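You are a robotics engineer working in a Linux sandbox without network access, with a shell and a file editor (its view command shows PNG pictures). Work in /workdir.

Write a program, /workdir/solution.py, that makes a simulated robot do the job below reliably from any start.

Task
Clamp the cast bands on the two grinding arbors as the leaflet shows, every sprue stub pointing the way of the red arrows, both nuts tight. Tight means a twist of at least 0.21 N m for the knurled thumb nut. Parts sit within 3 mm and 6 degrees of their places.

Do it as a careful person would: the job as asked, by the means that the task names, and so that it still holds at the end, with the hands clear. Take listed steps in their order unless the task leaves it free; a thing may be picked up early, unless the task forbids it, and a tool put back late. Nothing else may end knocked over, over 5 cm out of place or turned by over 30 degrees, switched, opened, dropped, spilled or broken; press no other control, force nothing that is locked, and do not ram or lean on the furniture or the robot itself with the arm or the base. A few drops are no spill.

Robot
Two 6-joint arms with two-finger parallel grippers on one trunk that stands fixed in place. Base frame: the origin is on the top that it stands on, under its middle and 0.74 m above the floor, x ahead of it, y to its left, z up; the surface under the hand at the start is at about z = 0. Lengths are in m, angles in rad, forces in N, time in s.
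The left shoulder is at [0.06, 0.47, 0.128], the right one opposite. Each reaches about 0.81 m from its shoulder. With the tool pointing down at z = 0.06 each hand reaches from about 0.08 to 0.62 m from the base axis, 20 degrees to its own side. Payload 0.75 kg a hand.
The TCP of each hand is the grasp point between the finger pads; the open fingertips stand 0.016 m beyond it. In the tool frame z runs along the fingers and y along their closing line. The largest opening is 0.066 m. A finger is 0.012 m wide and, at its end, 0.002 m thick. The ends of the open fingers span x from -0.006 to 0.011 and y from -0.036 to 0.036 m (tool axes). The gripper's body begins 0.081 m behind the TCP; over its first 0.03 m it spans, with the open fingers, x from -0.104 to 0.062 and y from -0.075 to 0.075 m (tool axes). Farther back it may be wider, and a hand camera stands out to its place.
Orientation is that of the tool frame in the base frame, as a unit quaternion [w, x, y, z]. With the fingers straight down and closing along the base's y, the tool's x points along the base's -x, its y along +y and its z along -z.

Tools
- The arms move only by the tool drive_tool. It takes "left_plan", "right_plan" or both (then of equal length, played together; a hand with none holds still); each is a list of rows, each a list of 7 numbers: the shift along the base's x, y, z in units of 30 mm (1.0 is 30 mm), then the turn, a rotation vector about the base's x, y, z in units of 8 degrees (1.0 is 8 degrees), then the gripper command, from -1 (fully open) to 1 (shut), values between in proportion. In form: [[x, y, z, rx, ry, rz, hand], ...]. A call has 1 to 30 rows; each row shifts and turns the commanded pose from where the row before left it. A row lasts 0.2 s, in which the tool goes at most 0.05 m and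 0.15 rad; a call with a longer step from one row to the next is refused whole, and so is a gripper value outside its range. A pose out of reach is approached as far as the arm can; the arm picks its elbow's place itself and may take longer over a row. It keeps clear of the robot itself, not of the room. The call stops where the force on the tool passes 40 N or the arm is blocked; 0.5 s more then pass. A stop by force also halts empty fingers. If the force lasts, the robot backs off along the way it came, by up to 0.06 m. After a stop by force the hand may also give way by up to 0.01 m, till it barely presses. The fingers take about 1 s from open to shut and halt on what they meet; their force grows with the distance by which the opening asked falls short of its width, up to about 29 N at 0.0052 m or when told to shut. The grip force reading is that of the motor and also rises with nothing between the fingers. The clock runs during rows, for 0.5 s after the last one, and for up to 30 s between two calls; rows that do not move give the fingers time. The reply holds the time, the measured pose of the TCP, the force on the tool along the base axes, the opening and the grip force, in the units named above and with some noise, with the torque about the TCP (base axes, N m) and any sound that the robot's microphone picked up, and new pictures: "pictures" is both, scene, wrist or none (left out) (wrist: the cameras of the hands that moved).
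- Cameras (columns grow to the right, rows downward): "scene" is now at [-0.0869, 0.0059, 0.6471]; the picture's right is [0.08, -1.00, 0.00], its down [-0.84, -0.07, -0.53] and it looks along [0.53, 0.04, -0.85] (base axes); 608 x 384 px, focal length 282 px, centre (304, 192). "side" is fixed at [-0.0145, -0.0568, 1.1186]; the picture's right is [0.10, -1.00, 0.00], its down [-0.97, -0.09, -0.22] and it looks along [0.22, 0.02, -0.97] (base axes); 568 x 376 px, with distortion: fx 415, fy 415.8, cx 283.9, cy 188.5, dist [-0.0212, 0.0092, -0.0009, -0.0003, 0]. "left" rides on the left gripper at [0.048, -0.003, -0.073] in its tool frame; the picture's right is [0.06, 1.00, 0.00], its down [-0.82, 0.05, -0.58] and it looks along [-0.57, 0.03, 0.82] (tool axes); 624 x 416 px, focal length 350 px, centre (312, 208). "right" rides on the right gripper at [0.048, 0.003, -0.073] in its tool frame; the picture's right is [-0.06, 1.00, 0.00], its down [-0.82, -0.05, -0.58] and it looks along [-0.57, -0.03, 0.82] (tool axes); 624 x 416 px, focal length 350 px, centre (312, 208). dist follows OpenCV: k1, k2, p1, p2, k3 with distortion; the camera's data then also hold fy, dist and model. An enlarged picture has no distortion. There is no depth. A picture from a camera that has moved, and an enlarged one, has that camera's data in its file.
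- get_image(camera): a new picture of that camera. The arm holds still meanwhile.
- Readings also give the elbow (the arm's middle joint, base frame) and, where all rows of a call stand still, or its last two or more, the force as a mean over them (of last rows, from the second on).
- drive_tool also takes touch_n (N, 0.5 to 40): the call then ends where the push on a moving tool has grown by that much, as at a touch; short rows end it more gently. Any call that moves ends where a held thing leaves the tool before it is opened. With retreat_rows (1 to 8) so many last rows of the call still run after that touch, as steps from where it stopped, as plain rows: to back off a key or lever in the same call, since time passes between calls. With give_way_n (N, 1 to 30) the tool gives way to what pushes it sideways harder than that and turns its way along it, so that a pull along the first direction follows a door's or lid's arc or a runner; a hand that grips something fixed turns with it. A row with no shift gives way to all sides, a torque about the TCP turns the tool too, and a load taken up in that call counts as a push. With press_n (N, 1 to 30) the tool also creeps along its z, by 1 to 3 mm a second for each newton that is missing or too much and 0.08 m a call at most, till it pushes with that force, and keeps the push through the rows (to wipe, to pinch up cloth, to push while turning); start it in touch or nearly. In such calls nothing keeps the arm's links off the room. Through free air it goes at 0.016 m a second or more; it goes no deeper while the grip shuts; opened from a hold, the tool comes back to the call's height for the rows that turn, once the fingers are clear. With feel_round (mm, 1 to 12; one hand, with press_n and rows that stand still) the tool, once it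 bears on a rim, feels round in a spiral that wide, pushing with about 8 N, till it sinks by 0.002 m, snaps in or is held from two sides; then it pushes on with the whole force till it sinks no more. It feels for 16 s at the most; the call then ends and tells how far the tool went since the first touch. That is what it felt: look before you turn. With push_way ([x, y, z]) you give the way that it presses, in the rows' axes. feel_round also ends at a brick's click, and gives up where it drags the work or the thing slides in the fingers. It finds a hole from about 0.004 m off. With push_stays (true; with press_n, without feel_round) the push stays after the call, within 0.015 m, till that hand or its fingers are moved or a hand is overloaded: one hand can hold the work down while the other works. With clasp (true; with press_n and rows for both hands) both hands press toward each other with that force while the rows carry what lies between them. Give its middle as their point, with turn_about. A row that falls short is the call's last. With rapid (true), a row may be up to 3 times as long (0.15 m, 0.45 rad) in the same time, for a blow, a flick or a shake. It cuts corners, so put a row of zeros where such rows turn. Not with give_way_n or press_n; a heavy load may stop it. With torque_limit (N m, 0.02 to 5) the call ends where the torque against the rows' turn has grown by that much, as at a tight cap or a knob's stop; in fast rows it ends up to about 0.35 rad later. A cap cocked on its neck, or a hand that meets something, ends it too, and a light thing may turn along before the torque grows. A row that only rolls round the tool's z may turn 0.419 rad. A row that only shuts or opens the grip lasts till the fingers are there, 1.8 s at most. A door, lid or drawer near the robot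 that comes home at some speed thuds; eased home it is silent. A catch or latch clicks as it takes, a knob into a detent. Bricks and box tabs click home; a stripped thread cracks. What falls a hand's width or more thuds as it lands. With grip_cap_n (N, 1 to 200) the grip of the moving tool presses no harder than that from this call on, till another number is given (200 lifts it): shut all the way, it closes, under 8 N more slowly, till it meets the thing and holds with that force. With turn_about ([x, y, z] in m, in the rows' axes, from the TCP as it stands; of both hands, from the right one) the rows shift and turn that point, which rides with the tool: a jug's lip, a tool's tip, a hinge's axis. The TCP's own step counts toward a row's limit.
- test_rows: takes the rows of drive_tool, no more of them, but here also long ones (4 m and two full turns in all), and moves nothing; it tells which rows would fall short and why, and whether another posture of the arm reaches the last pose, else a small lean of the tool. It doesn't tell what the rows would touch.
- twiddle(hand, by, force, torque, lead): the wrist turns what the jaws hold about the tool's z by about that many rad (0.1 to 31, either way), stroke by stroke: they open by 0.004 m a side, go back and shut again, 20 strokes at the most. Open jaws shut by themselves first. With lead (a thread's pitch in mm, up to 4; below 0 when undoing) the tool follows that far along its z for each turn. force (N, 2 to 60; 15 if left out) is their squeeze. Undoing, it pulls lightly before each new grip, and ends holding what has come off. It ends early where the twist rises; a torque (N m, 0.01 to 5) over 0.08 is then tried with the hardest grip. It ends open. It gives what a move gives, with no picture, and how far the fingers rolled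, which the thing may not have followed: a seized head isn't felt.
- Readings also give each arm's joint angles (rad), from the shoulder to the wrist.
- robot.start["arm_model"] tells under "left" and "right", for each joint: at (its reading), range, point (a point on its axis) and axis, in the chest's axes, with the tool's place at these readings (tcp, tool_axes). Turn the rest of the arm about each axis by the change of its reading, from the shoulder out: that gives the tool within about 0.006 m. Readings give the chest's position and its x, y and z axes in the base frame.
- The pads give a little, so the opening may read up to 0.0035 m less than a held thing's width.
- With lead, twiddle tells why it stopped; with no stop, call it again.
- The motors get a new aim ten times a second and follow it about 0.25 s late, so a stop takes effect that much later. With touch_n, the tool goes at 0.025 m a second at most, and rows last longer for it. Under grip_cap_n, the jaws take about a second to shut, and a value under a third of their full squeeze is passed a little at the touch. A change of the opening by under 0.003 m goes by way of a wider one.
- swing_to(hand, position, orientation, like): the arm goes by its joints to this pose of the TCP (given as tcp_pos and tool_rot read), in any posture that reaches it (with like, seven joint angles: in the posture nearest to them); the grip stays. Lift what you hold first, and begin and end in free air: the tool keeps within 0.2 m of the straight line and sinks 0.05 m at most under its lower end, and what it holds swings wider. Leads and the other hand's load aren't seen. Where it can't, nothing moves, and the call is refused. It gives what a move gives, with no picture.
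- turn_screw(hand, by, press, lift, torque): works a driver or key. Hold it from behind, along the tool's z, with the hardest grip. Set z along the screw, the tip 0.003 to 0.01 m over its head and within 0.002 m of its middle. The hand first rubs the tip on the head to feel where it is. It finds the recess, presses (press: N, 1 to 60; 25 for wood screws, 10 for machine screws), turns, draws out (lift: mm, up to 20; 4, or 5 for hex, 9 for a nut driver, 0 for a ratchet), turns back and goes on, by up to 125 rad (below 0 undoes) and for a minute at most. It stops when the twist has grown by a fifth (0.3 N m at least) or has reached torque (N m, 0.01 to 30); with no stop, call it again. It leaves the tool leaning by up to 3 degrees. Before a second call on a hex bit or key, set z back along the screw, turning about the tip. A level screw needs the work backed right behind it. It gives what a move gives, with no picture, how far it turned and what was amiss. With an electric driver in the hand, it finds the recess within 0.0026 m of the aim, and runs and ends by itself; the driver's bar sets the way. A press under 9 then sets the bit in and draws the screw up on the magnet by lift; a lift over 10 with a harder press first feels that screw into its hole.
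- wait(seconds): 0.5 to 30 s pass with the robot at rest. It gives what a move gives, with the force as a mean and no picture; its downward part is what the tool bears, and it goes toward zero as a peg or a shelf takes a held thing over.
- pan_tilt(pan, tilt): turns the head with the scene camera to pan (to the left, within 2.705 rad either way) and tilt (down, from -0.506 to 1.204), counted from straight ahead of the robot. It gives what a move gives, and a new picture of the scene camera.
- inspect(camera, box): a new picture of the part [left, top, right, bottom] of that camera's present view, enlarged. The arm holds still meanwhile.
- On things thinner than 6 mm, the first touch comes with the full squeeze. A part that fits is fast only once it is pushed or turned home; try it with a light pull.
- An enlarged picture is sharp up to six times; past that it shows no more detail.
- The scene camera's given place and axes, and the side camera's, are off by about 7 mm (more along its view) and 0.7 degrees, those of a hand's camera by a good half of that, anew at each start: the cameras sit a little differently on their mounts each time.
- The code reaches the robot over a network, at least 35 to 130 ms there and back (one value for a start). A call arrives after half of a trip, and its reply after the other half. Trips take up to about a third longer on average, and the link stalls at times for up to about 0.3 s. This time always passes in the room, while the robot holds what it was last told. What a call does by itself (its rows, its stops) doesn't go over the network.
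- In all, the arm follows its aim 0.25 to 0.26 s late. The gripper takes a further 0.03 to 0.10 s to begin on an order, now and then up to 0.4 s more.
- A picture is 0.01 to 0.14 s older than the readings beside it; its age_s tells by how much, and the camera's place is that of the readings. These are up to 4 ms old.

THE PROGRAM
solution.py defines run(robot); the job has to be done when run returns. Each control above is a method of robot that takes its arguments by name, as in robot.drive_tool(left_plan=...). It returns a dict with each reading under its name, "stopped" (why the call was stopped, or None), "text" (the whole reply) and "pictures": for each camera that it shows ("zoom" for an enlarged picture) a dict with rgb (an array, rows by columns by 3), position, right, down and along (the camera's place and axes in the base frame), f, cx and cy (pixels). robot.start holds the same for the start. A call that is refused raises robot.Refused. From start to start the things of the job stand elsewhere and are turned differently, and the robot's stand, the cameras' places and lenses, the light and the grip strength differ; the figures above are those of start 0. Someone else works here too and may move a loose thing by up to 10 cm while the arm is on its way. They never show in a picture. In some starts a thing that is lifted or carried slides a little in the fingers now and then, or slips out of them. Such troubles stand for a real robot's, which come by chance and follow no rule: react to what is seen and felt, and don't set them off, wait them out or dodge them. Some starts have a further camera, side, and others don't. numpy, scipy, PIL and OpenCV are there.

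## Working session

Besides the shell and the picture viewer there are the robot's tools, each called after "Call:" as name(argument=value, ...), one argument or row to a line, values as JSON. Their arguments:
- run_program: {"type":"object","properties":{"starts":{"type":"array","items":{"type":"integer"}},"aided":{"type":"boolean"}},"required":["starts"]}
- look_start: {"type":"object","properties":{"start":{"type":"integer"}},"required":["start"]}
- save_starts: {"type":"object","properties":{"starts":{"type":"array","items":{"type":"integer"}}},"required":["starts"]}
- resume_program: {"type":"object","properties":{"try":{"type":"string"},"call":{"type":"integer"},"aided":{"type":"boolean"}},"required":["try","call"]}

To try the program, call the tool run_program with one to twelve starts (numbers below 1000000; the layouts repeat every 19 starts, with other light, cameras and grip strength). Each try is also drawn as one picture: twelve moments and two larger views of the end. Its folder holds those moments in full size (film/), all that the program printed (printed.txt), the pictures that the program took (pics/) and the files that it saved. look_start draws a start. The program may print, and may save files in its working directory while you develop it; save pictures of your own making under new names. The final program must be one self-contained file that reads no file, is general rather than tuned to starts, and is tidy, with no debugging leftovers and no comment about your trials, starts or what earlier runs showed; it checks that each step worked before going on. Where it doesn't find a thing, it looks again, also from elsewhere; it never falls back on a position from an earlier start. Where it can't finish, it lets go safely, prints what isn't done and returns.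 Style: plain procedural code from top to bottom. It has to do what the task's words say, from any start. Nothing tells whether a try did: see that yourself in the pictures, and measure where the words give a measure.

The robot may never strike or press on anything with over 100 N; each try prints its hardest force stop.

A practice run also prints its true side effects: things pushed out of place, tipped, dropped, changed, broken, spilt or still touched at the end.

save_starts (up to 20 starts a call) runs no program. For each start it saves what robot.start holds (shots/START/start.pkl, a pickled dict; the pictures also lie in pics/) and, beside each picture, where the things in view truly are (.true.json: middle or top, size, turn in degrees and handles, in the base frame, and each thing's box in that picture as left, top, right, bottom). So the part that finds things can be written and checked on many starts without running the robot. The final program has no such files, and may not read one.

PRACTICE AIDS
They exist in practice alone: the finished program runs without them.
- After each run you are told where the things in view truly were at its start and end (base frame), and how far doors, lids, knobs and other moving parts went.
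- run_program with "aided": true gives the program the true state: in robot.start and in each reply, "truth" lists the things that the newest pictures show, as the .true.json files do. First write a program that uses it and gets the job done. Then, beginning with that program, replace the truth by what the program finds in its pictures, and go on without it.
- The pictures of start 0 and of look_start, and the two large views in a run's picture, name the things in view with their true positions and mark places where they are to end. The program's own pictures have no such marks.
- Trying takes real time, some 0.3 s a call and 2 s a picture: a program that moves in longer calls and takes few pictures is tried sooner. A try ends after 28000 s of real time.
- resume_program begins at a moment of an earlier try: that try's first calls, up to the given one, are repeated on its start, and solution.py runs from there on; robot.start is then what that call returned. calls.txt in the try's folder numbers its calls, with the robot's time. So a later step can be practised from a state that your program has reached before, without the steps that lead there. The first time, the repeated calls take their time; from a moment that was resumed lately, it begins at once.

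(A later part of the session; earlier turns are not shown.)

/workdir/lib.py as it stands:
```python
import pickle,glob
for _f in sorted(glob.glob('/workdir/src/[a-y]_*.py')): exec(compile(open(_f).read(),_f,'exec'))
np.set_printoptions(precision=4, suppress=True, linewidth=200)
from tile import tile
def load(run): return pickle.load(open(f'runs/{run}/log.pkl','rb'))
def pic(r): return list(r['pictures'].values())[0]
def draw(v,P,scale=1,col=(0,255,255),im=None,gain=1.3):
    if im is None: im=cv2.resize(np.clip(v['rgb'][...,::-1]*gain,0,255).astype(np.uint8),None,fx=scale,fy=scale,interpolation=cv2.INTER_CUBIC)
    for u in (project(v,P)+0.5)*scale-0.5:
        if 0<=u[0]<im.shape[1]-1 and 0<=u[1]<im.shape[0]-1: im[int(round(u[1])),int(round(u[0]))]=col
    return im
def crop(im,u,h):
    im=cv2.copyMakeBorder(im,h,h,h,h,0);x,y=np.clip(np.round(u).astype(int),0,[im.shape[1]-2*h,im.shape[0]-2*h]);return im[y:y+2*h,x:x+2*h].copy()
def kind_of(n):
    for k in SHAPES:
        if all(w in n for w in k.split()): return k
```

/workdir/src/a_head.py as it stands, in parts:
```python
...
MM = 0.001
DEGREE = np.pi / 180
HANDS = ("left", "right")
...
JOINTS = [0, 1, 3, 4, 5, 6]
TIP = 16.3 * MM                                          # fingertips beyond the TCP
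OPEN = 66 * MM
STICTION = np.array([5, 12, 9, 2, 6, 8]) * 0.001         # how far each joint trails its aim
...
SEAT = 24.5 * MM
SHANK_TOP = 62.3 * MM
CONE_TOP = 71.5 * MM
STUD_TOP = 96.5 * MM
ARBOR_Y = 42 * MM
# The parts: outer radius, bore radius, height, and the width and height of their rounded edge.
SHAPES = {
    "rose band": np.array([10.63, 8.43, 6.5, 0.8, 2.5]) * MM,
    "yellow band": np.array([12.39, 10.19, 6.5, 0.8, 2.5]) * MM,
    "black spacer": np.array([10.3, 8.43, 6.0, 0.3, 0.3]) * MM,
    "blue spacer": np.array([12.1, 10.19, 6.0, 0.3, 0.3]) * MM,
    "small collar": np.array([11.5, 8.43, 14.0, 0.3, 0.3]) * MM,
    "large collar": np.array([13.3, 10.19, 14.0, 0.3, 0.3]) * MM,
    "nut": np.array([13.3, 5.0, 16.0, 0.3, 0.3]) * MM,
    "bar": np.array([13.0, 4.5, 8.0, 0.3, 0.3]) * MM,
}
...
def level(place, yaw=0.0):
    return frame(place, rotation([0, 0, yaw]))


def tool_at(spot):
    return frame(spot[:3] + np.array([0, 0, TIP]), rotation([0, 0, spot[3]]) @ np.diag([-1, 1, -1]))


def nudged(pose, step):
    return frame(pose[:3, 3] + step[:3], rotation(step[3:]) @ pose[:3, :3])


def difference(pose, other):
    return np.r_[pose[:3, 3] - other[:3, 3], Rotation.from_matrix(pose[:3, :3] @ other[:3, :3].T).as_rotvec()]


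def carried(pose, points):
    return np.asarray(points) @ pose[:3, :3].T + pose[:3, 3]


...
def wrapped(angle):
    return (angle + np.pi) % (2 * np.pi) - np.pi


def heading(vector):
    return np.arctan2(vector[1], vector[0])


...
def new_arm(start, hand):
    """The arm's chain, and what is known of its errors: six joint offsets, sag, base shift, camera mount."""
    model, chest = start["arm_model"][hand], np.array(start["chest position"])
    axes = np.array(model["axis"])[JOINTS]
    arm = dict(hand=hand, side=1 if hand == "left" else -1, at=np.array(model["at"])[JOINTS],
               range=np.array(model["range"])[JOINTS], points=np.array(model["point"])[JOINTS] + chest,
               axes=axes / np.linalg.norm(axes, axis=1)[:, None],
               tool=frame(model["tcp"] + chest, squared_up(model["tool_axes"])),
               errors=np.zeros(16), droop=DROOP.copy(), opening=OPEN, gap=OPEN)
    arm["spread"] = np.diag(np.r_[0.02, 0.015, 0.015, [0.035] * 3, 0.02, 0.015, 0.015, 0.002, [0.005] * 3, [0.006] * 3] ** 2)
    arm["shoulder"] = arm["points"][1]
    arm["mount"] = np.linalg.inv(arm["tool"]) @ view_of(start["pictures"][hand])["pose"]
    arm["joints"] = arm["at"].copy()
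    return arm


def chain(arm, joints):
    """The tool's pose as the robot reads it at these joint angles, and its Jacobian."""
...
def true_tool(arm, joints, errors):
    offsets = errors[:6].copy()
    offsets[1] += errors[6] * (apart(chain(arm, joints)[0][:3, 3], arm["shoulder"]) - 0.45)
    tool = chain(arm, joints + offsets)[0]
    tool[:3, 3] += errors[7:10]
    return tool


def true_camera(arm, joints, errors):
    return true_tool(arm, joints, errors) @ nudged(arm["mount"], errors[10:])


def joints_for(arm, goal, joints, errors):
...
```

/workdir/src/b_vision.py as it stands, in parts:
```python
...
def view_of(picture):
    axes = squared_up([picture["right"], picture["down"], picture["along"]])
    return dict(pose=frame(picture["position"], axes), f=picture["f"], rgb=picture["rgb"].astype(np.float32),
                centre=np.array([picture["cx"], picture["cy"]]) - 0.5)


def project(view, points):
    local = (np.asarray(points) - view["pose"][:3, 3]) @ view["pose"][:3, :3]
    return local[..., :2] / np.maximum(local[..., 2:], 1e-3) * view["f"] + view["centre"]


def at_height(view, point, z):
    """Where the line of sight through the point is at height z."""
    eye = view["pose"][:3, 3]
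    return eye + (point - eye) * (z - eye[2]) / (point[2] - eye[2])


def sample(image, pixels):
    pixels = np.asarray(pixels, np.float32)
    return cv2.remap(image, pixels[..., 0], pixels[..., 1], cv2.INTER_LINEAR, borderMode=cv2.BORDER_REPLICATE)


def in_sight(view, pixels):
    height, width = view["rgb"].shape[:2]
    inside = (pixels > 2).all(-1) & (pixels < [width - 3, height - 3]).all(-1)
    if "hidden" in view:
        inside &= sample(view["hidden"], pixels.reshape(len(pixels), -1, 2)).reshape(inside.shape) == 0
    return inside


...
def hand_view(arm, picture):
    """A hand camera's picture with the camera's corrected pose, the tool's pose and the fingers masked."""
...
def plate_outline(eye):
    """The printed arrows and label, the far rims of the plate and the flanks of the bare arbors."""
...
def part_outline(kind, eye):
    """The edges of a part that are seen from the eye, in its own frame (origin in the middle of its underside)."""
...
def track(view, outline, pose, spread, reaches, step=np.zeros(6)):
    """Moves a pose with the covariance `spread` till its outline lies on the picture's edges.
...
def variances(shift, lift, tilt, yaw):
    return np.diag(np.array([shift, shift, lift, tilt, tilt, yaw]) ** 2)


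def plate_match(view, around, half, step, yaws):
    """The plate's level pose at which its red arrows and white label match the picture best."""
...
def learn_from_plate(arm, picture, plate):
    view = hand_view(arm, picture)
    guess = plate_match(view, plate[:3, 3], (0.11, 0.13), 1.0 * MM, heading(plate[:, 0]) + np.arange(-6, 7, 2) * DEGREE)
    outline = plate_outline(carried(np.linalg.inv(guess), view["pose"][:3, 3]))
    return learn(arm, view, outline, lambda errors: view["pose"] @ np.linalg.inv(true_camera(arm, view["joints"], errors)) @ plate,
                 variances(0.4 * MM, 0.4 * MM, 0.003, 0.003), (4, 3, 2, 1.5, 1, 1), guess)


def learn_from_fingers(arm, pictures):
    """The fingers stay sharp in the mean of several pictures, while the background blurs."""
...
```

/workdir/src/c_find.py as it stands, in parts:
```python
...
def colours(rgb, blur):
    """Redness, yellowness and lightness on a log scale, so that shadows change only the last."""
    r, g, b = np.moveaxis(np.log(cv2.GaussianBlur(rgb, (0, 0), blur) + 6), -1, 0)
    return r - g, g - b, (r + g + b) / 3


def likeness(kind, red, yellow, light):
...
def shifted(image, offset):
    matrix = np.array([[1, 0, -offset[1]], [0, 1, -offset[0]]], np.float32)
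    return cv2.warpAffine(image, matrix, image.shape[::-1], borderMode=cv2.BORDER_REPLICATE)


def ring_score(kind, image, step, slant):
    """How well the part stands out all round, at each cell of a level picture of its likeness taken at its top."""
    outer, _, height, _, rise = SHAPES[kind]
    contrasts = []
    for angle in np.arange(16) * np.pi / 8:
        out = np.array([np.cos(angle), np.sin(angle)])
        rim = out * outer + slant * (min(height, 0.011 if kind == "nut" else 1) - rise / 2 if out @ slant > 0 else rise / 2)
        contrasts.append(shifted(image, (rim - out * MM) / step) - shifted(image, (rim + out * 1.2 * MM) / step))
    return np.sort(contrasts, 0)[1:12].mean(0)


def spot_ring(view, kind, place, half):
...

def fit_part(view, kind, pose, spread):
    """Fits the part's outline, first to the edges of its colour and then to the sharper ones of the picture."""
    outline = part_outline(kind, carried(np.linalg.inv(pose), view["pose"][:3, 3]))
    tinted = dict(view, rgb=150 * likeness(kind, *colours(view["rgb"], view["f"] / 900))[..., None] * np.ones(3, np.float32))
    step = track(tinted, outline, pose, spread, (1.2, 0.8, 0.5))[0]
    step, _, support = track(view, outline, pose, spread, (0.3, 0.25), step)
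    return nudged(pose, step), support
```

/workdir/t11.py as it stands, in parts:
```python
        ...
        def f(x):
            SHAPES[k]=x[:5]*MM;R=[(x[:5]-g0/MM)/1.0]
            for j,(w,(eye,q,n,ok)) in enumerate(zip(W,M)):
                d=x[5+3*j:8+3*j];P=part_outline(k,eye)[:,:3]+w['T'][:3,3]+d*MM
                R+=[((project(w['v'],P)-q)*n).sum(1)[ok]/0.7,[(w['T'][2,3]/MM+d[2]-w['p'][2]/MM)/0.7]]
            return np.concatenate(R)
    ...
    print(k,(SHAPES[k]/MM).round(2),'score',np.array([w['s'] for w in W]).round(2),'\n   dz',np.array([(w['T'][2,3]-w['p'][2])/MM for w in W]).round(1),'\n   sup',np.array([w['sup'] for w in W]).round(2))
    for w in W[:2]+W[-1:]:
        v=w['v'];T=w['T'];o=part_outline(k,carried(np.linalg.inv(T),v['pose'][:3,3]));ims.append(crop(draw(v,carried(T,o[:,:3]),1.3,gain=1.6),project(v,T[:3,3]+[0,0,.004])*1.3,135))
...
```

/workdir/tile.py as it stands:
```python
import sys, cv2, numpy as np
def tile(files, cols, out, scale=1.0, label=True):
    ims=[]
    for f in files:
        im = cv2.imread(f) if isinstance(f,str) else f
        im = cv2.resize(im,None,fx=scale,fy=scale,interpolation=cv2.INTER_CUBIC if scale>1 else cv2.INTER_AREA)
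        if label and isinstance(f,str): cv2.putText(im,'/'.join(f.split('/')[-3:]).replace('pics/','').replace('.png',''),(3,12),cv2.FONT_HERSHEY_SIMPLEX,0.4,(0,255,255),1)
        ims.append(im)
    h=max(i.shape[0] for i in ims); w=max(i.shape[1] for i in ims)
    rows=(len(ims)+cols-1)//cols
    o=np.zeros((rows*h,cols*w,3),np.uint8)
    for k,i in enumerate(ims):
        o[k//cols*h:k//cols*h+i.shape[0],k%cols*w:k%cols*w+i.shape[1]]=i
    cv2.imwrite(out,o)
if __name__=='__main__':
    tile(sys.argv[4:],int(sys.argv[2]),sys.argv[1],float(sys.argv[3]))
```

View /workdir/v/a.png

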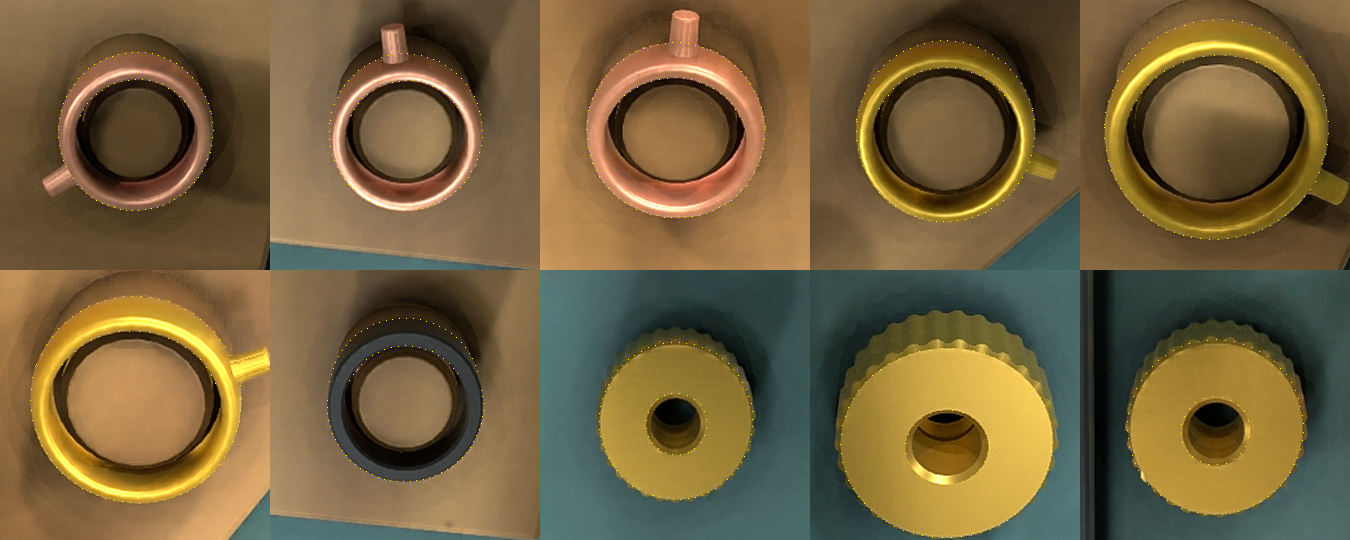

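```bash
cd /workdir && rm -f v/*.png; python3 - <<'EOF'
s=open('src/c_find.py').read()
s=s.replace('''        rim = out * outer + slant * (min(height, 0.011 if kind == "nut" else 1) - rise / 2 if out @ slant > 0 else rise / 2)
        contrasts.append(shifted(image, (rim - out * MM) / step) - shifted(image, (rim + out * 1.2 * MM) / step))
    return np.sort(contrasts, 0)[1:12].mean(0)''','''        top = out * (outer - MM) + slant * rise / 3
        beside = top + out * 2.2 * MM + slant * (height - 2 * rise / 3) * (out @ slant > 0)
        contrasts.append(shifted(image, top / step) - shifted(image, beside / step))
    return np.sort(contrasts, 0)[1:].mean(0)''')
a=s.index('def fit_part')
s=s[:a]+'''def fit_part(view, kind, pose, spread):
    """Fits the part's outline to the picture's edges, starting once from those of its colour. Gives pose and support."""
    outline = part_outline(kind, carried(np.linalg.inv(pose), view["pose"][:3, 3]))
    tinted = dict(view, rgb=150 * likeness(kind, *colours(view["rgb"], view["f"] / 900))[..., None] * np.ones(3, np.float32))
    starts = [track(first, outline, pose, spread, (1.2, 0.8, 0.5))[0] for first in (tinted, view)]
    step, _, support = max((track(view, outline, pose, spread, (0.3, 0.25), start) for start in starts), key=lambda fit: fit[2])
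    return nudged(pose, step), support


def stub_heading(view, kind, pose):
    """The direction of the band's sprue stub about the band's own z, and how clearly it shows."""
    outer, _, height, _, _ = SHAPES[kind]
    angles = np.arange(720) * np.pi / 360
    out = np.c_[np.cos(angles), np.sin(angles), 0 * angles]
    across = np.cross([0, 0, 1], out)
    image = likeness(kind, *colours(view["rgb"], view["f"] / 900))
    spine = (outer + np.linspace(1.8, 3.6, 5)[:, None, None] * MM) * out + [0, 0, height / 2]
    pixels = [project(view, carried(pose, spine + offset * MM * across)) for offset in (-2.4, -1.8, -0.8, 0, 0.8, 1.8, 2.4)]
    strips = np.array([sample(image, p).mean(0) for p in pixels])
    middle = strips[2:5].mean(0)
    contrast = np.minimum(middle - strips[:2].mean(0), middle - strips[5:].mean(0))
    contrast = ndimage.gaussian_filter1d(contrast * np.all([in_sight(view, p) for p in pixels[1:-1]], (0, 1)), 2, mode="wrap")
    best = contrast.argmax()
    return angles[best], contrast[best], contrast[np.abs(wrapped(angles-angles[best]))>.3].max()


'''
open('src/c_find.py','w').write(s)
s=open('src/a_head.py').read()
a=s.index('SHAPES = {');b=s.index('    "bar": np')
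s=s[:a]+'''SHAPES = {
    "rose band": np.array([10.6, 8.3, 6.6, 1.0, 4.2]) * MM,
    "yellow band": np.array([12.4, 10.1, 6.6, 1.0, 4.2]) * MM,
    "black spacer": np.array([10.45, 8.35, 6.0, 0.6, 0.6]) * MM,
    "blue spacer": np.array([12.2, 10.15, 6.0, 0.6, 0.6]) * MM,
    "small collar": np.array([11.7, 8.3, 14.0, 0.6, 0.6]) * MM,
    "large collar": np.array([13.5, 10.1, 14.0, 0.6, 0.6]) * MM,
    "nut": np.array([13.2, 5.15, 16.0, 0.3, 0.3]) * MM,
'''+s[b:]
open('src/a_head.py','w').write(s)
s=open('t11.py').read()
s=s.replace("(x[:5]-g0/MM)/1.0","(x[:5]-g0/MM)/[1,1,.01,.01,.01]").replace("    for w in W[:2]","    if 'band' in k: print('   stub',[(round(np.degrees(wrapped(a-np.radians(w['th']['yaw']))),1),round(float(b),2),round(float(c),2)) for w in W for a,b,c in [stub_heading(w['v'],k,w['T'])]])\n    for w in W[:2]")
open('t11.py','w').write(s)
EOF
python3 t11.py | sed 's/np.float64//g'
```

```text
rose band [10.58  8.27  6.6   1.    4.2 ] score [0.21 0.17 0.21 0.23 0.17 0.22 0.2  0.18 0.22 0.22 0.17 0.21] 
   dz [ 0.2 -0.4  2.2 -0.1 -0.2  1.8  1.1  0.8  0.2 -0.7 -0.4  0.8] 
   sup [0.99 0.88 0.93 0.97 0.91 0.96 0.99 0.86 0.91 0.98 0.97 0.99]
   stub [((-1.0), 0.16, 0.02), ((-0.5), 0.12, 0.04), ((-1.0), 0.16, 0.01), ((0.0), 0.13, 0.01), ((0.0), 0.05, 0.01), ((0.0), 0.17, 0.01), ((-1.5), 0.14, 0.01), ((-1.5), 0.16, 0.01), ((-0.5), 0.16, 0.02), ((0.0), 0.11, 0.02), ((0.0), 0.11, 0.01), ((0.5), 0.15, 0.01)]
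yellow band [12.37 10.04  6.6   0.99  4.2 ] score [0.7  0.67 0.69 0.74 0.65 0.67 0.74 0.66 0.73 0.73 0.6  0.65] 
   dz [-0.7  2.1  1.1 -0.2 -6.6  1.6  1.1  1.3 -1.  -0.4  0.8  0.6] 
   sup [0.95 1.   0.92 0.97 0.6  0.77 0.93 0.99 0.98 0.97 0.96 0.97]
   stub [((-1.0), 0.57, 0.04), ((-1.0), 0.51, 0.02), ((-1.0), 0.55, 0.01), ((0.5), 0.59, 0.04), ((-2.5), 0.42, 0.03), ((0.0), 0.55, 0.01), ((-1.0), 0.49, 0.04), ((-1.0), 0.47, 0.03), ((-0.5), 0.58, 0.03), ((0.0), 0.57, 0.05), ((1.0), 0.53, 0.02), ((0.5), 0.52, 0.01)]
black spacer [10.51  8.38  6.    0.6   0.6 ] score [0.47 0.61 0.52 0.61 0.47 0.54 0.48 0.6 ] 
   dz [-0.6  1.1 -0.3  1.5  0.7 -0.8 -0.1  0.2] 
   sup [0.88 0.97 0.95 0.97 0.97 0.96 0.91 0.96]
blue spacer [12.28 10.11  6.    0.6   0.6 ] score [0.99 1.02 0.99 1.05 1.02 0.97 1.04 1.03] 
   dz [-0.   2.  -0.2  1.6  1.1  0.  -0.7  0.5] 
   sup [0.89 0.92 0.99 0.99 0.96 0.91 0.93 0.99]
small collar [12.28  8.57 14.    0.6   0.6 ] score [0.46 0.51 0.44 0.47] 
   dz [-7.8 -5.9 -5.9 -6.7] 
   sup [0.9  0.99 0.92 0.96]
large collar [14.07 10.43 14.    0.6   0.6 ] score [0.51 0.53 0.51 0.53] 
   dz [-3.4 -4.4 -7.  -5.4] 
   sup [0.92 0.87 0.92 0.97]
nut [13.2   5.16 16.    0.3   0.3 ] score [0.77 0.77 0.76 0.77 0.79 0.77 0.78 0.79] 
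   dz [-0.2 -0.3 -1.2  1.   0.2  0.7 -0.4  0.1] 
   sup [0.95 1.   0.99 1.   0.9  0.99 1.   0.97]
```

```bash
cd /workdir && python3 - <<'EOF'
s=open('src/a_head.py').read()
s=s.replace('[11.7, 8.3, 14.0','[11.5, 8.3, 14.0').replace('[13.5, 10.1, 14.0','[13.25, 10.1, 14.0').replace('[10.45, 8.35,','[10.5, 8.35,').replace('[12.2, 10.15,','[12.25, 10.1,')
open('src/a_head.py','w').write(s)
s=open('src/c_find.py').read()
s=s.replace(", contrast[np.abs(wrapped(angles-angles[best]))>.3].max()","")
open('src/c_find.py','w').write(s)
EOF
cat > src/d_motion.py <<'EOF'
# ---------------------------------------------------------------- moving

def note(arm, reply):
    arm["joints"] = np.array(reply[arm["hand"] + "_joint angles"])[JOINTS]
    arm["gap"] = reply[arm["hand"] + "_finger_gap"]
    return reply


def spot_of(arm):
    tool = true_tool(arm, arm["joints"], arm["errors"])
    roll = arm["joints"][5] - arm["joints"][0]
    return np.r_[carried(tool, [0, 0, TIP]), roll + wrapped(heading(-tool[:, 0]) - roll)]


def swing(robot, arm, spot):
    """Goes by the joints through free air. This also makes the commanded pose known again."""
    azimuth = heading(spot[:2] - arm["shoulder"][:2])
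    seed = np.array([-azimuth, 0.2, 1.6, 0, 1.35, spot[3] - azimuth])
    aim = joints_for(arm, tool_at(spot), seed, arm["errors"]) + arm["droop"]
    pose = chain(arm, aim)[0]
    x, y, z, w = Rotation.from_matrix(pose[:3, :3]).as_quat()
    note(arm, robot.swing_to(hand=arm["hand"], position=pose[:3, 3].tolist(), orientation=[w, x, y, z],
                             like=np.insert(aim, 2, 0).tolist()))
    arm["aim"] = aim


def send(robot, arm, steps, **options):
    grip = float(np.clip(1 - 2 * arm["opening"] / OPEN, -1, 1))
    rows = [[*(step[:3] / 0.03).tolist(), *(step[3:] / (8 * DEGREE)).tolist(), grip] for step in steps]
    for first in range(0, len(rows), 30):
        reply = note(arm, robot.drive_tool(**{arm["hand"] + "_plan": rows[first:first + 30]}, **options))
        if reply["stopped"]:
            arm["aim"] = arm["joints"] + arm["droop"]
            break
    return reply


def glide(robot, arm, goal, pace=0.03, free=True):
    """Moves in a straight line, each joint's aim leading by its stiction. Returns what is left of the way."""
    start, joints, aim = spot_of(arm), arm["joints"], arm["aim"]
    count = int(max(np.linalg.norm((goal - start)[:3]) / pace, abs(goal[3] - start[3]) / 0.11)) + 1
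    resting, ways, steps = joints, np.zeros(6), []
    for share in np.arange(1, count + 1) / count:
        joints = joints_for(arm, tool_at(start + share * (goal - start)), joints, arm["errors"])
        moving = np.abs(joints - resting) > np.array([0.5, 0.5, 0.7, 1.5, 1.5, 3]) * 0.001
        ways = np.where(moving, np.sign(joints - resting), ways)
        resting = np.where(moving, joints, resting)
        ahead = np.where(moving, resting + arm["droop"] + ways * STICTION, aim)
        step = difference(chain(arm, ahead)[0], chain(arm, aim)[0])
        pieces = int(max(np.linalg.norm(step[:3]) / 0.048, np.linalg.norm(step[3:]) / 0.145)) + 1
        steps += [step / pieces] * pieces
        aim = ahead
    arm["aim"] = aim
    if not send(robot, arm, steps + [np.zeros(6)])["stopped"] and free:
        droop = np.where(ways != 0, aim - arm["joints"] - ways * STICTION, arm["droop"])
        arm["droop"] = arm["droop"] + 0.7 * np.clip(droop - arm["droop"], -0.01, 0.01)
    return goal - spot_of(arm)


def settle(robot, arm, goal, pace=0.02, within=0.6 * MM):
    for _ in range(5):
        left = glide(robot, arm, goal, pace)
        if np.linalg.norm(left[:2]) < within and abs(left[2]) < within and abs(left[3]) < 0.6 * DEGREE:
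            break
    return left


def set_opening(robot, arm, opening):
    arm["opening"] = opening
    send(robot, arm, [np.zeros(6)] * 3)


def picture_of(robot, camera):
    return robot.get_image(camera=camera)["pictures"][camera]


def enlarged(robot, camera, view, point, power):
    size = np.array(view["rgb"].shape[1::-1])
    middle = np.clip(project(view, point), size / power / 2, size - size / power / 2)
    box = np.round(np.r_[middle - size / power / 2, middle + size / power / 2]).astype(int)
    return robot.inspect(camera=camera, box=box.tolist())["pictures"]["zoom"]


def close_view(robot, arm, point, width):
    """An enlarged picture of the hand's camera that spans about this width round the point."""
    view = dict(arm["lens"], pose=true_camera(arm, arm["joints"], arm["errors"]))
    distance = np.linalg.norm(view["pose"][:3, 3] - point)
    power = np.clip(view["rgb"].shape[0] * distance / (view["f"] * width), 1, 5)
    return hand_view(arm, enlarged(robot, arm["hand"], view, point, power))


EOF
sed -i 's|    arm\["mount"\] = np.linalg.inv(arm\["tool"\]) @ view_of(start\["pictures"\]\[hand\])\["pose"\]|    arm["lens"] = view_of(start["pictures"][hand])\n    arm["mount"] = np.linalg.inv(arm["tool"]) @ arm["lens"]["pose"]|' src/a_head.py
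cat > dev.py <<'EOF'

# ---- development wrapper
import pickle, traceback, time as _time
np.set_printoptions(precision=4, suppress=True, linewidth=200)
LOG=[];TR=[]
def tr(*a):
    TR.append(' '.join(str(np.round(x,4)) if isinstance(x,(float,np.floating,np.ndarray)) else str(x) for x in a))
def keep(tag,**k):
    if 'view' in k: k['view']=dict(k['view'],rgb=k['view']['rgb'].astype(np.uint8))
    LOG.append((tag,k))
class Rec:
    def __init__(s,r): s.r=r; s.start=r.start; s.Refused=r.Refused; s.n=0; s.last={}
    def __getattr__(s,name):
        def f(**k):
            try: r=getattr(s.r,name)(**k)
            except s.Refused as e: tr('REFUSED',name,e); raise
            s.n+=1; s.last=r
            if 'time_s' in r and name!='get_image':
                h=k.get('hand') or ('left' if 'left_plan' in k else 'right')
                extra=[l for l in r['text'].split('\n') if not l.startswith(('left','right','chest','head','time'))]
                tr('  #%d %.1f'%(s.n,r['time_s']),name[:5],h[0],'F',r[h+'_contact_force'],'T',r[h+'_ft_torque'][2],'gap',r[h+'_finger_gap'],r[h+'_grip_force'],r['stopped'] or '',*extra)
            return r
        return f
_glide=glide
def glide(robot,arm,goal,*a,**k):
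    l=_glide(robot,arm,goal,*a,**k); TR[-1]+=' | to %s left %s'%(np.round(goal*[1000,1000,1000,57.3],1),np.round(l*[1000,1000,1000,57.3],1)); return l
_run=run
def run(robot):
    t=_time.process_time()
    try: _run(Rec(robot))
    except Exception: s=traceback.format_exc(); tr(s); print(s[-600:])
    tr('cpu',_time.process_time()-t)
    pickle.dump(LOG,open('log.pkl','wb')); open('trace.txt','w').write('\n'.join(TR)+'\n')
EOF
cat > exp.py <<'EOF'
def find_plate(robot):
    head=view_of(robot.pan_tilt(pan=0,tilt=1.15)["pictures"]["scene"])
    plate=plate_match(head,[0.25,0],(0.25,0.3),2*MM,np.arange(-40,41,5)*DEGREE)
    z=view_of(enlarged(robot,'scene',head,plate[:3,3],5))
    plate=plate_match(z,plate[:3,3],(0.08,0.1),1*MM,heading(plate[:,0])+np.arange(-6,7,2)*DEGREE)
    s,c,sup=track(z,plate_outline(carried(np.linalg.inv(plate),z['pose'][:3,3])),plate,variances(.01,.015,.012,.03),(4,3,2,1.5,1,1))
    seen=nudged(plate,s);seen=at_height(z,seen[:3,3],0),heading(seen[:,0])
    return level(*seen)
def calibrate(robot,arm,plate):
    s=arm['side'];pics=[];O=plate[:3,3]
    for dx,dy,z,yaw in ((0.0,0.06,0.16,0),(0.0,0.03,0.115,0),(0,0.04,0.12,-90),(0.0,0.04,0.12,-150),(0.0,0.06,0.12,45),(-0.02,0.045,0.115,0)):
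        spot=np.array([O[0]+dx,O[1]+s*dy,z,s*yaw*DEGREE])
        if not pics: swing(robot,arm,spot)
        glide(robot,arm,spot)
        pics.append(picture_of(robot,arm['hand']))
    ok=[learn_from_fingers(arm,pics)]+[learn_from_plate(arm,p,plate) for p in pics]
    e=arm['errors'];tr('cal',ok,np.degrees(e[:6]),e[6],e[7:13]*1000,np.degrees(e[13:]))
def park(robot,arm): swing(robot,arm,np.array([0.28,0.45*arm['side'],0.23,0]))
def pickup(robot,arm,kind,p,yaw,depth,dx):
    out,_,H,_,_=SHAPES[kind]
    glide(robot,arm,np.r_[p[:2],0.115,yaw])
    v=hand_view(arm,picture_of(robot,arm['hand']));p,sc=spot_ring(v,kind,p,0.03);tr('spot',p,sc)
    set_opening(robot,arm,2*out+0.012)
    glide(robot,arm,np.r_[p[:2],p[2]+H+0.012,yaw])
    v=close_view(robot,arm,p+[0,0,H/2],0.05);p,sc=spot_ring(v,kind,p,0.006)
    T,sup=fit_part(v,kind,level(p),variances(.003,.002,.004,.001));keep('close',view=v,kind=kind,T=T);tr('close',T[:3,3],sc,sup)
    st=stub_heading(v,kind,T) if 'band' in kind else (0,0);tr('stub',st[0]*57.3,st[1])
    g=np.r_[T[:3,3]+[np.cos(yaw)*dx,np.sin(yaw)*dx,depth],yaw]
    settle(robot,arm,g+[0,0,H+.003-depth,0]);settle(robot,arm,g,0.005)
    set_opening(robot,arm,0)
    held=np.linalg.inv(true_tool(arm,arm['joints'],arm['errors']))@T@level([0,0,0],st[0])
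    keep('shut',view=close_view(robot,arm,p+[0,0,H/2],0.05),kind=kind,held=held)
    glide(robot,arm,g+[0,0,0.02,0],0.005,False)
    glide(robot,arm,np.r_[g[:2],0.115,yaw])
    return inhand(robot,arm,kind,held)
def inhand(robot,arm,kind,held):
    T=true_tool(arm,arm['joints'],arm['errors'])@held
    v=close_view(robot,arm,T[:3,3]+[0,0,.003],0.05);T=v['tool']@held
    T,sup=fit_part(v,kind,T,variances(.001,.001,.03,.001));keep('held',view=v,kind=kind,T=T,held=held)
    if 'band' in kind: st=stub_heading(v,kind,T);T=T@level([0,0,0],st[0]);tr('stub',st[0]*57.3,st[1])
    new=np.linalg.inv(v['tool'])@T;tr('held',new[:3,3]*1000,'change',difference(new,held)*[1000,1000,1000,57.3,57.3,57.3],sup)
    return new
def spot_for(held,place,yaw):
    T=tool_at(np.array([0,0,0,yaw]))@held
    return np.r_[place-T[:3,3],yaw]
def run(robot):
    arms={h:new_arm(robot.start,h) for h in HANDS}
    for a in arms.values(): park(robot,a)
    plate=find_plate(robot);tr('plate',plate[:3,3],heading(plate[:,0]))
    arm=arms['left'];calibrate(robot,arm,plate);shift=arm['errors'][7:10]*[1,1,0]
    th=robot.start['truth'];z=SEAT;axis=carried(plate,[-0.0003,ARBOR_Y,0])
    for kind,i,depth in (('rose band',2,0.5),('black spacer',5,0.5),('small collar',3,4),('bar',12,0),('nut',13,6)):
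        if kind=='bar': continue
        t=th[i];p=np.r_[t['centre'][:2],t['foot_top_z'][0]]+shift
        yaw=wrapped(np.radians(t['yaw'])-np.pi) if 'band' in kind else -1.0 if kind=='nut' else 0
        held=pickup(robot,arm,kind,p,yaw,depth*MM,0 if kind=='nut' else 0.003)
        glide(robot,arm,np.r_[axis[:2]+[0,0.03],0.115,0])
        held=inhand(robot,arm,kind,held)
        yaw=wrapped(heading(plate[:,0])+np.pi-heading((tool_at(np.zeros(4))@held)[:,0])) if 'band' in kind else 0
        at=lambda z:spot_for(held,np.r_[axis[:2],z],yaw)
        settle(robot,arm,at(STUD_TOP+0.006))
        keep('over',view=close_view(robot,arm,axis+[0,0,STUD_TOP],0.06),kind=kind,held=held)
        if kind=='nut': break
        settle(robot,arm,at(CONE_TOP+.001),0.008)
        glide(robot,arm,at(SHANK_TOP-.008),0.004,False)
        glide(robot,arm,at(z+.008),0.006,False)
        glide(robot,arm,at(z+.002),0.004,False)
        keep('seat',view=close_view(robot,arm,axis+[0,0,z],0.06),kind=kind,held=held)
        set_opening(robot,arm,2*SHAPES[kind][0]+0.012)
        glide(robot,arm,at(z)*[1,1,0,1]+[0,0,0.115,0],0.015)
        glide(robot,arm,np.r_[axis[:2]-[0.03,0],0.115,0])
        keep('after',view=close_view(robot,arm,axis+[0,0,z],0.06),kind=kind,T=level(axis+[0,0,z]))
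        z+=SHAPES[kind][2]
    for d in (2,0,-2,-4):
        glide(robot,arm,at(STUD_TOP+d*MM),0.002,d>1)
    keep('seat',view=close_view(robot,arm,axis+[0,0,STUD_TOP],0.06),kind=kind,held=held)
    note(arm,robot.twiddle(hand='left',by=6.0,lead=1.25,force=15));tr(spot_of(arm))
    keep('seat',view=close_view(robot,arm,axis+[0,0,STUD_TOP],0.06),kind=kind,held=held)
EOF
cat > build.sh <<'EOF'
#!/bin/bash
# build.sh exp|dev|final
cd /workdir
case $1 in
 exp) cat src/[a-d]_*.py exp.py dev.py > solution.py;;
 dev) cat src/*.py | sed 's/^\( *\)#T /\1/' > solution.py; cat dev.py >> solution.py;;
 final) cat src/*.py | grep -v '^ *#T ' > solution.py;;
esac
python3 -c "import ast;ast.parse(open('solution.py').read())"; wc -l solution.py
EOF
chmod +x build.sh; ./build.sh exp
```

```text
655 solution.py
```

Call:
run_program(
  starts=[0],
  aided=true,
)

```text
start 0: the program ran to its end; ended at 251 s after 164 calls; force stops 0; side effects: none; picture: runs/010_start0/film.png
truly, at the start (base frame, m): cast rose gold band middle [0.169, 0.377, 0.024], turned -57.0 degrees; blue spacer middle [0.161, 0.324, 0.024], turned 150.0 degrees; cast rose gold band middle [0.154, 0.271, 0.024], turned 97.0 degrees; small clamp collar middle [0.227, 0.371, 0.028], turned -32.0 degrees; cast yellow gold band middle [0.222, 0.317, 0.024], turned 21.0 degrees; black spacer middle [0.213, 0.262, 0.024], turned 174.0 degrees; cast yellow gold band middle [0.267, -0.106, 0.024], turned 64.0 degrees; black spacer middle [0.25, -0.16, 0.024], turned 11.0 degrees; cast yellow gold band middle [0.233, -0.214, 0.024], turned -142.0 degrees; blue spacer middle [0.323, -0.124, 0.024], turned -65.0 degrees; cast rose gold band middle [0.307, -0.179, 0.024], turned -118.0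 degrees; large clamp collar middle [0.292, -0.23, 0.028], turned 89.0 degrees; orange bridge bar middle [0.327, 0.179, 0.018], turned -91.0 degrees; knurled thumb nut middle [0.326, 0.052, 0.008], turned -29.0 degrees; knurled thumb nut middle [0.133, -0.158, 0.008], turned -95.0 degrees; left ring board middle [0.19, 0.32, 0.012], turned -97.0 degrees
truly, at the end (base frame, m): cast rose gold band middle [0.169, 0.376, 0.024], turned -57.0 degrees; blue spacer middle [0.161, 0.323, 0.024], turned 150.0 degrees; cast rose gold band middle [0.216, 0.107, 0.029], turned 179.0 degrees; small clamp collar middle [0.218, 0.107, 0.046], turned -34.0 degrees; cast yellow gold band middle [0.222, 0.316, 0.024], turned 21.0 degrees; black spacer middle [0.218, 0.107, 0.036], turned -178.0 degrees; cast yellow gold band middle [0.267, -0.106, 0.024], turned 64.0 degrees; black spacer middle [0.25, -0.16, 0.024], turned 11.0 degrees; cast yellow gold band middle [0.233, -0.214, 0.024], turned -142.0 degrees; blue spacer middle [0.323, -0.124, 0.024], turned -65.0 degrees; cast rose gold band middle [0.307, -0.179, 0.024], turned -118.0 degrees; large clamp collar middle [0.292, -0.23, 0.028], turned 89.0 degrees; orange bridge bar middle [0.327, 0.179, 0.018], turned -91.0 degrees; knurled thumb nut middle [0.218, 0.107, 0.094], turned 68.0 degrees; knurled thumb nut middle [0.133, -0.158, 0.008], turned -95.0 degrees; wooden rest middle [0.327, 0.179, 0.007], turned -91.0 degrees
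```

```bash
cd /workdir && ls runs/010_start0; cut -c1-220 runs/010_start0/trace.txt | sed -n '1,75p;175,230p'
```

```text
calls.txt
film
film.png
log.pkl
pics
printed.txt
solution.py
trace.txt
  #1 1.3 swing l F [6.5, -2.0, 5.2] T 0.14 gap 0.0657 0.0 
  #2 2.5 swing r F [6.4, -0.9, 4.0] T 0.1 gap 0.0658 0.0 
  #3 3.8 pan_t r F [5.6, -0.5, 4.2] T 0.09 gap 0.0658 0.2 
plate [0.1986 0.0517 0.    ] -0.0081
  #5 6.3 swing l F [-4.4, 9.6, -2.7] T -0.1 gap 0.0657 0.0 
  #6 7.3 drive l F [-2.6, 9.3, -4.5] T -0.07 gap 0.0657 0.0  | to [198.6 111.7 160.    0. ] left [ 0.6  0.2 -0.3 -0.1]
  #8 8.7 drive l F [-2.3, 11.0, -2.0] T -0.13 gap 0.0657 0.1  | to [198.6  81.7 115.    0. ] left [-0.9  1.7 -0.   0.1]
  #10 12.7 drive l F [3.1, -12.1, 1.6] T 0.11 gap 0.0657 0.1  | to [198.6  91.7 120.  -90. ] left [ 0.8 -1.9 -0.8 -0.1]
  #12 15.8 drive l F [-1.5, 3.5, -0.4] T 0.12 gap 0.0657 0.2  | to [ 198.6   91.7  120.  -150. ] left [-0.4  3.3  1.6  0.2]
  #14 22.6 drive l F [4.6, -11.0, 1.3] T -0.11 gap 0.0657 0.0 
  #15 23.6 drive l F [4.0, -10.2, 1.8] T -0.12 gap 0.0657 0.1  | to [198.6 111.7 120.   45. ] left [ 0.8 -0.7 -1.1 -0.4]
  #17 26.2 drive l F [-2.4, 9.9, -2.7] T 0.1 gap 0.0657 0.0  | to [178.6  96.7 115.    0. ] left [-0.1  0.2  1.5  0.4]
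cal [True, True, True, True, True, True, True] [ 1.2966  0.2634  0.2596 -1.0836 -1.9762 -2.3587] 0.0105 [-17.3603  -9.9801   2.3137  -1.8294  -1.2195  -4.5771] [-0.183   0.1192  0.1438]
  #19 30.5 drive l F [1.3, -6.0, 1.9] T 0.1 gap 0.0657 0.0  | to [136.6 261.  115.  -83. ] left [ 2.5 -2.  -4.1 -0.1]
spot [0.1378 0.2578 0.021 ] 0.1386
  #21 32.4 drive l F [2.0, -5.6, 2.2] T 0.07 gap 0.0331 0.1 
  #22 33.9 drive l F [0.3, -2.4, 3.3] T 0.04 gap 0.0331 0.1  | to [137.8 257.8  39.6 -83. ] left [-2.3  1.9  1.2  0. ]
close [0.137  0.2573 0.0223] 0.1656 0.9348
stub 95.507 0.1281
  #24 35.1 drive l F [2.5, -0.3, 4.7] T -0.13 gap 0.0331 0.0  | to [137.3 254.3  31.9 -83. ] left [0.3 0.4 0.6 0. ]
  #25 36.3 drive l F [-0.3, -2.5, 4.6] T 0.08 gap 0.0331 0.0  | to [137.3 254.3  22.8 -83. ] left [-0.7  0.2 -0.1  0.2]
  #26 37.4 drive l F [2.5, -2.0, 1.5] T -0.04 gap 0.0331 0.0  | to [137.3 254.3  22.8 -83. ] left [-0.3  0.7 -0.6  0.2]
  #27 38.5 drive l F [-0.3, -0.4, 1.3] T -0.11 gap 0.0331 0.1  | to [137.3 254.3  22.8 -83. ] left [ 0.1 -0.1 -0.1 -0.3]
  #28 39.9 drive l F [0.0, -2.9, 4.0] T -0.04 gap 0.0202 28.8 
  #30 41.7 drive l F [-2.0, 0.3, -6.1] T 0.12 gap 0.0202 28.9  | to [137.3 254.3  42.8 -83. ] left [ 0.1 -0.7 -3.3 -0.2]
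  #31 43.2 drive l F [1.2, 0.2, -5.7] T 0.04 gap 0.0202 29.7  | to [137.3 254.3 115.  -83. ] left [ 2.7 -2.8 -2.8  0.4]
stub 1.0001 0.128
held [ 2.6788  0.3416 16.9466] change [-0.6616  0.1743  0.0414  0.0568 -1.5188 -0.9962] 0.9714
  #33 47.0 drive l F [-4.8, 8.9, -3.2] T -0.14 gap 0.0202 29.0  | to [198.7 123.7 115.    0. ] left [-0.7 -2.5  1.7 -0.5]
stub 0.5 0.2214
held [ 2.9574  0.278  16.3813] change [ 0.2786 -0.0636 -0.5653 -0.2985  1.3582 -0.4964] 0.9855
  #35 48.5 drive l F [-3.8, 10.1, -1.9] T -0.08 gap 0.0202 29.0  | to [201.6  93.5 102.6   0.1] left [ 0.6  2.9  0.7 -0.4]
  #36 49.7 drive l F [3.1, -10.4, 0.3] T 0.12 gap 0.0202 29.0  | to [201.6  93.5 102.6   0.1] left [-0.2 -0.3 -0.1  0. ]
  #38 51.5 drive l F [1.7, -1.6, 3.7] T -0.06 gap 0.0202 28.8  | to [201.6  93.5  72.6   0.1] left [-1.4  0.5  1.1  0.1]
  #39 52.5 drive l F [1.0, 0.4, -6.0] T -0.09 gap 0.0202 28.7  | to [201.6  93.5  72.6   0.1] left [ 0.7 -1.9 -1.3  0.1]
  #40 53.5 drive l F [-3.7, 7.7, -0.4] T -0.08 gap 0.0202 28.3  | to [201.6  93.5  72.6   0.1] left [-1.1  0.7  1.1 -0.6]
  #41 54.6 drive l F [-0.5, -0.6, -6.3] T 0.15 gap 0.0202 29.2  | to [201.6  93.5  72.6   0.1] left [ 0.9 -1.4 -0.2  0.2]
  #42 55.6 drive l F [-0.7, 0.1, -5.0] T 0.12 gap 0.0202 29.4  | to [201.6  93.5  72.6   0.1] left [-0.3  0.6 -1.   0.4]
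  #43 57.5 drive l F [-0.3, -0.1, 5.5] T -0.11 gap 0.0202 29.5  | to [201.6  93.5  54.4   0.1] left [-0.4  0.6  0.8 -0.1]
  #44 59.1 drive l F [0.0, 0.0, 4.7] T -0.03 gap 0.0202 29.1  | to [201.6  93.5  32.6   0.1] left [-0.2  0.4  0.6 -0.3]
  #45 60.4 drive l F [-1.8, 0.4, 8.7] T 0.08 gap 0.0202 29.2  | to [201.6  93.5  26.6   0.1] left [ 0.2 -0.2  0.5  0.1]
  #47 61.9 drive l F [-0.1, -1.5, 4.4] T 0.1 gap 0.0331 0.1 
  #48 64.1 drive l F [-0.7, 0.0, -6.0] T -0.14 gap 0.0332 0.0  | to [201.6  93.5 115.    0.1] left [-1.5 -1.3 -1.1 -0.2]
  #49 65.3 drive l F [3.5, -10.0, 0.4] T -0.01 gap 0.0332 0.1  | to [168.7  93.7 115.    0. ] left [ 0.3  1.9 -1.1 -0.1]
  #51 67.5 drive l F [3.9, -7.2, 1.1] T 0.1 gap 0.0332 0.0  | to [195.6 252.  115.    0. ] left [ 0.7 -1.2 -3.2  0.5]
spot [0.1972 0.2496 0.021 ] 0.4473
  #53 68.9 drive l F [4.3, -7.6, 1.4] T 0.09 gap 0.0332 0.1 
  #54 70.4 drive l F [2.4, -0.4, 3.7] T -0.15 gap 0.0332 0.0  | to [197.2 249.6  39.    0. ] left [-0.2  1.9  1.8 -0.6]
close [0.1964 0.2493 0.0219] 0.5817 0.8804
stub 0.0 0
  #56 71.6 drive l F [-0.5, -1.3, 5.7] T 0.14 gap 0.0332 0.0  | to [199.4 249.3  30.9   0. ] left [-1.2  1.4  1.2  0.4]
  #57 72.8 drive l F [3.5, -7.0, -3.0] T 0.04 gap 0.0332 0.0  | to [199.4 249.3  30.9   0. ] left [ 0.8 -1.7 -1.6  0. ]
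  #58 73.8 drive l F [-2.3, 5.9, -1.4] T -0.05 gap 0.0332 0.0  | to [199.4 249.3  30.9   0. ] left [ 0.   1.   2.2 -0. ]
  #59 74.8 drive l F [7.0, -5.6, -2.7] T -0.05 gap 0.0332 0.1  | to [199.4 249.3  30.9   0. ] left [ 0.1 -0.8 -2.7 -0. ]
  #60 75.8 drive l F [-5.6, 6.2, 0.3] T 0.07 gap 0.0332 0.0  | to [199.4 249.3  30.9   0. ] left [-0.   1.3  1.4  0.5]
  #61 77.1 drive l F [-0.3, -1.9, 4.7] T 0.08 gap 0.0332 0.0  | to [199.4 249.3  22.4   0. ] left [0.7 0.1 0.4 0.2]
  #62 78.1 drive l F [-5.2, 6.9, -0.6] T -0.07 gap 0.0332 0.1  | to [199.4 249.3  22.4   0. ] left [-0.5 -1.  -0.5 -0.4]
  #63 79.2 drive l F [5.8, -5.5, -2.2] T -0.12 gap 0.0332 0.1  | to [199.4 249.3  22.4   0. ] left [-0.8  0.2 -1.9 -0.4]
  #64 80.2 drive l F [-4.0, 6.6, -0.3] T 0.12 gap 0.0332 0.1  | to [199.4 249.3  22.4   0. ] left [ 0.7 -2.4  1.8  0.2]
  #65 81.2 drive l F [-1.1, 1.1, -5.4] T 0.02 gap 0.0332 0.1  | to [199.4 249.3  22.4   0. ] left [-0.9  2.1 -2.2 -0.5]
  #66 82.8 drive l F [1.3, 0.4, -0.4] T -0.05 gap 0.0197 29.2 
  #68 84.6 drive l F [-2.1, -0.8, -6.1] T 0.06 gap 0.0197 29.2  | to [199.4 249.3  42.4   0. ] left [-0.5 -1.2 -0.1  0.1]
  #69 86.1 drive l F [0.8, 1.0, -6.3] T -0.12 gap 0.0197 29.1  | to [199.4 249.3 115.    0. ] left [ 1.7 -2.3 -1.8  0. ]
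held [ 4.6255  3.0544 19.2078] change [-0.0226  0.0759 -0.4726 -0.2453 -0.0321 -0.0003] 0.2368
  #71 88.1 drive l F [-3.9, 8.8, -2.0] T -0.08 gap 0.0197 28.8  | to [198.7 123.7 115.    0. ] left [-0.1 -0.4  6.4  0. ]
held [ 4.7899  2.5999 19.3106] change [ 0.1644 -0.4545  0.1027 -0.701   0.3525 -0.0026] 0.3289
  #73 89.6 drive l F [-3.1, 9.7, -1.9] T -0.09 gap 0.0197 28.9  | to [203.5  91.1 105.5   0. ] left [-0.3 -1.1  3.1  0. ]
  #74 90.6 drive l F [0.1, -1.2, -4.1] T -0.07 gap 0.0197 28.7  | to [203.5  91.1 105.5   0. ] left [-0.9  1.2 -1.5 -0. ]
  #75 91.6 drive l F [6.2, -10.8, 0.2] T -0.11 gap 0.0197 28.9  | to [203.5  91.1 105.5   0. ] left [-0.5  2.2  0.7 -0. ]
  #76 92.6 drive l F [3.7, -7.0, -1.8] T -0.07 gap 0.0197 28.8  | to [203.5  91.1 105.5   0. ] left [ 0.9 -2.4 -0.1 -0.1]
  #77 93.7 drive l F [-4.7, 7.5, -1.5] T 0.13 gap 0.0197 28.5  | to [203.5  91.1 105.5   0. ] left [-1.5  1.5  1.7  0.4]
  #79 95.5 drive l F [0.9, 0.3, 3.8] T -0.08 gap 0.02 29.2  | to [203.5  91.1  75.5   0. ] left [ 0.8  0.4  0.9 -0.4]
  #80 96.6 drive l F [4.1, -11.8, -0.6] T 0.14 gap 0.02 28.6  | to [203.5  91.1  75.5   0. ] left [ 0.3  0.9 -0.5  0.3]
  #81 97.6 drive l F [-3.4, 6.7, -0.8] T 0.09 gap 0.02 28.9  | to [203.5  91.1  75.5   0. ] left [-0.6 -0.4 -0.5  0.3]
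  #82 98.6 drive l F [-2.0, 4.7, -0.5] T -0.08 gap 0.02 29.0  | to [203.5  91.1  75.5   0. ] left [-0.1 -1.2  0.9 -0. ]
```

```bash
cd /workdir && rm -f v/*.png; cat > sv.py <<'EOF'
from lib import *
import sys
L=load(sys.argv[1]);tags=sys.argv[2].split(',');cols=int(sys.argv[3]);sc=float(sys.argv[4]);ims=[]
for i,(t,k) in enumerate(L):
    if (t in tags or tags==['all'] or str(i) in tags) and 'view' in k:
        v=k['view'];im=draw(v,np.zeros((0,3)),sc,gain=1.5)
        if k.get('T') is not None:
            T=k['T'];im=draw(v,carried(T,part_outline(k['kind'],carried(np.linalg.inv(T),v['pose'][:3,3]))[:,:3]),sc,im=im)
            if 'band' in k['kind']: draw(v,carried(T,[[SHAPES[k['kind']][0]+d*MM,0,.0033] for d in np.arange(5,8,.1)]),sc,(255,0,255),im)
        w=im.shape[1];im=im[:,w//6:-w//6].copy() if len(sys.argv)<6 else im
        cv2.putText(im,f"{i} {t} {k.get('kind','')}",(3,12),0,0.45,(255,255,255),1);ims.append(im)
tile(ims,cols,'v/a.png')
EOF
python3 sv.py 010_start0 all 7 0.66
```

```text
(no output)
```

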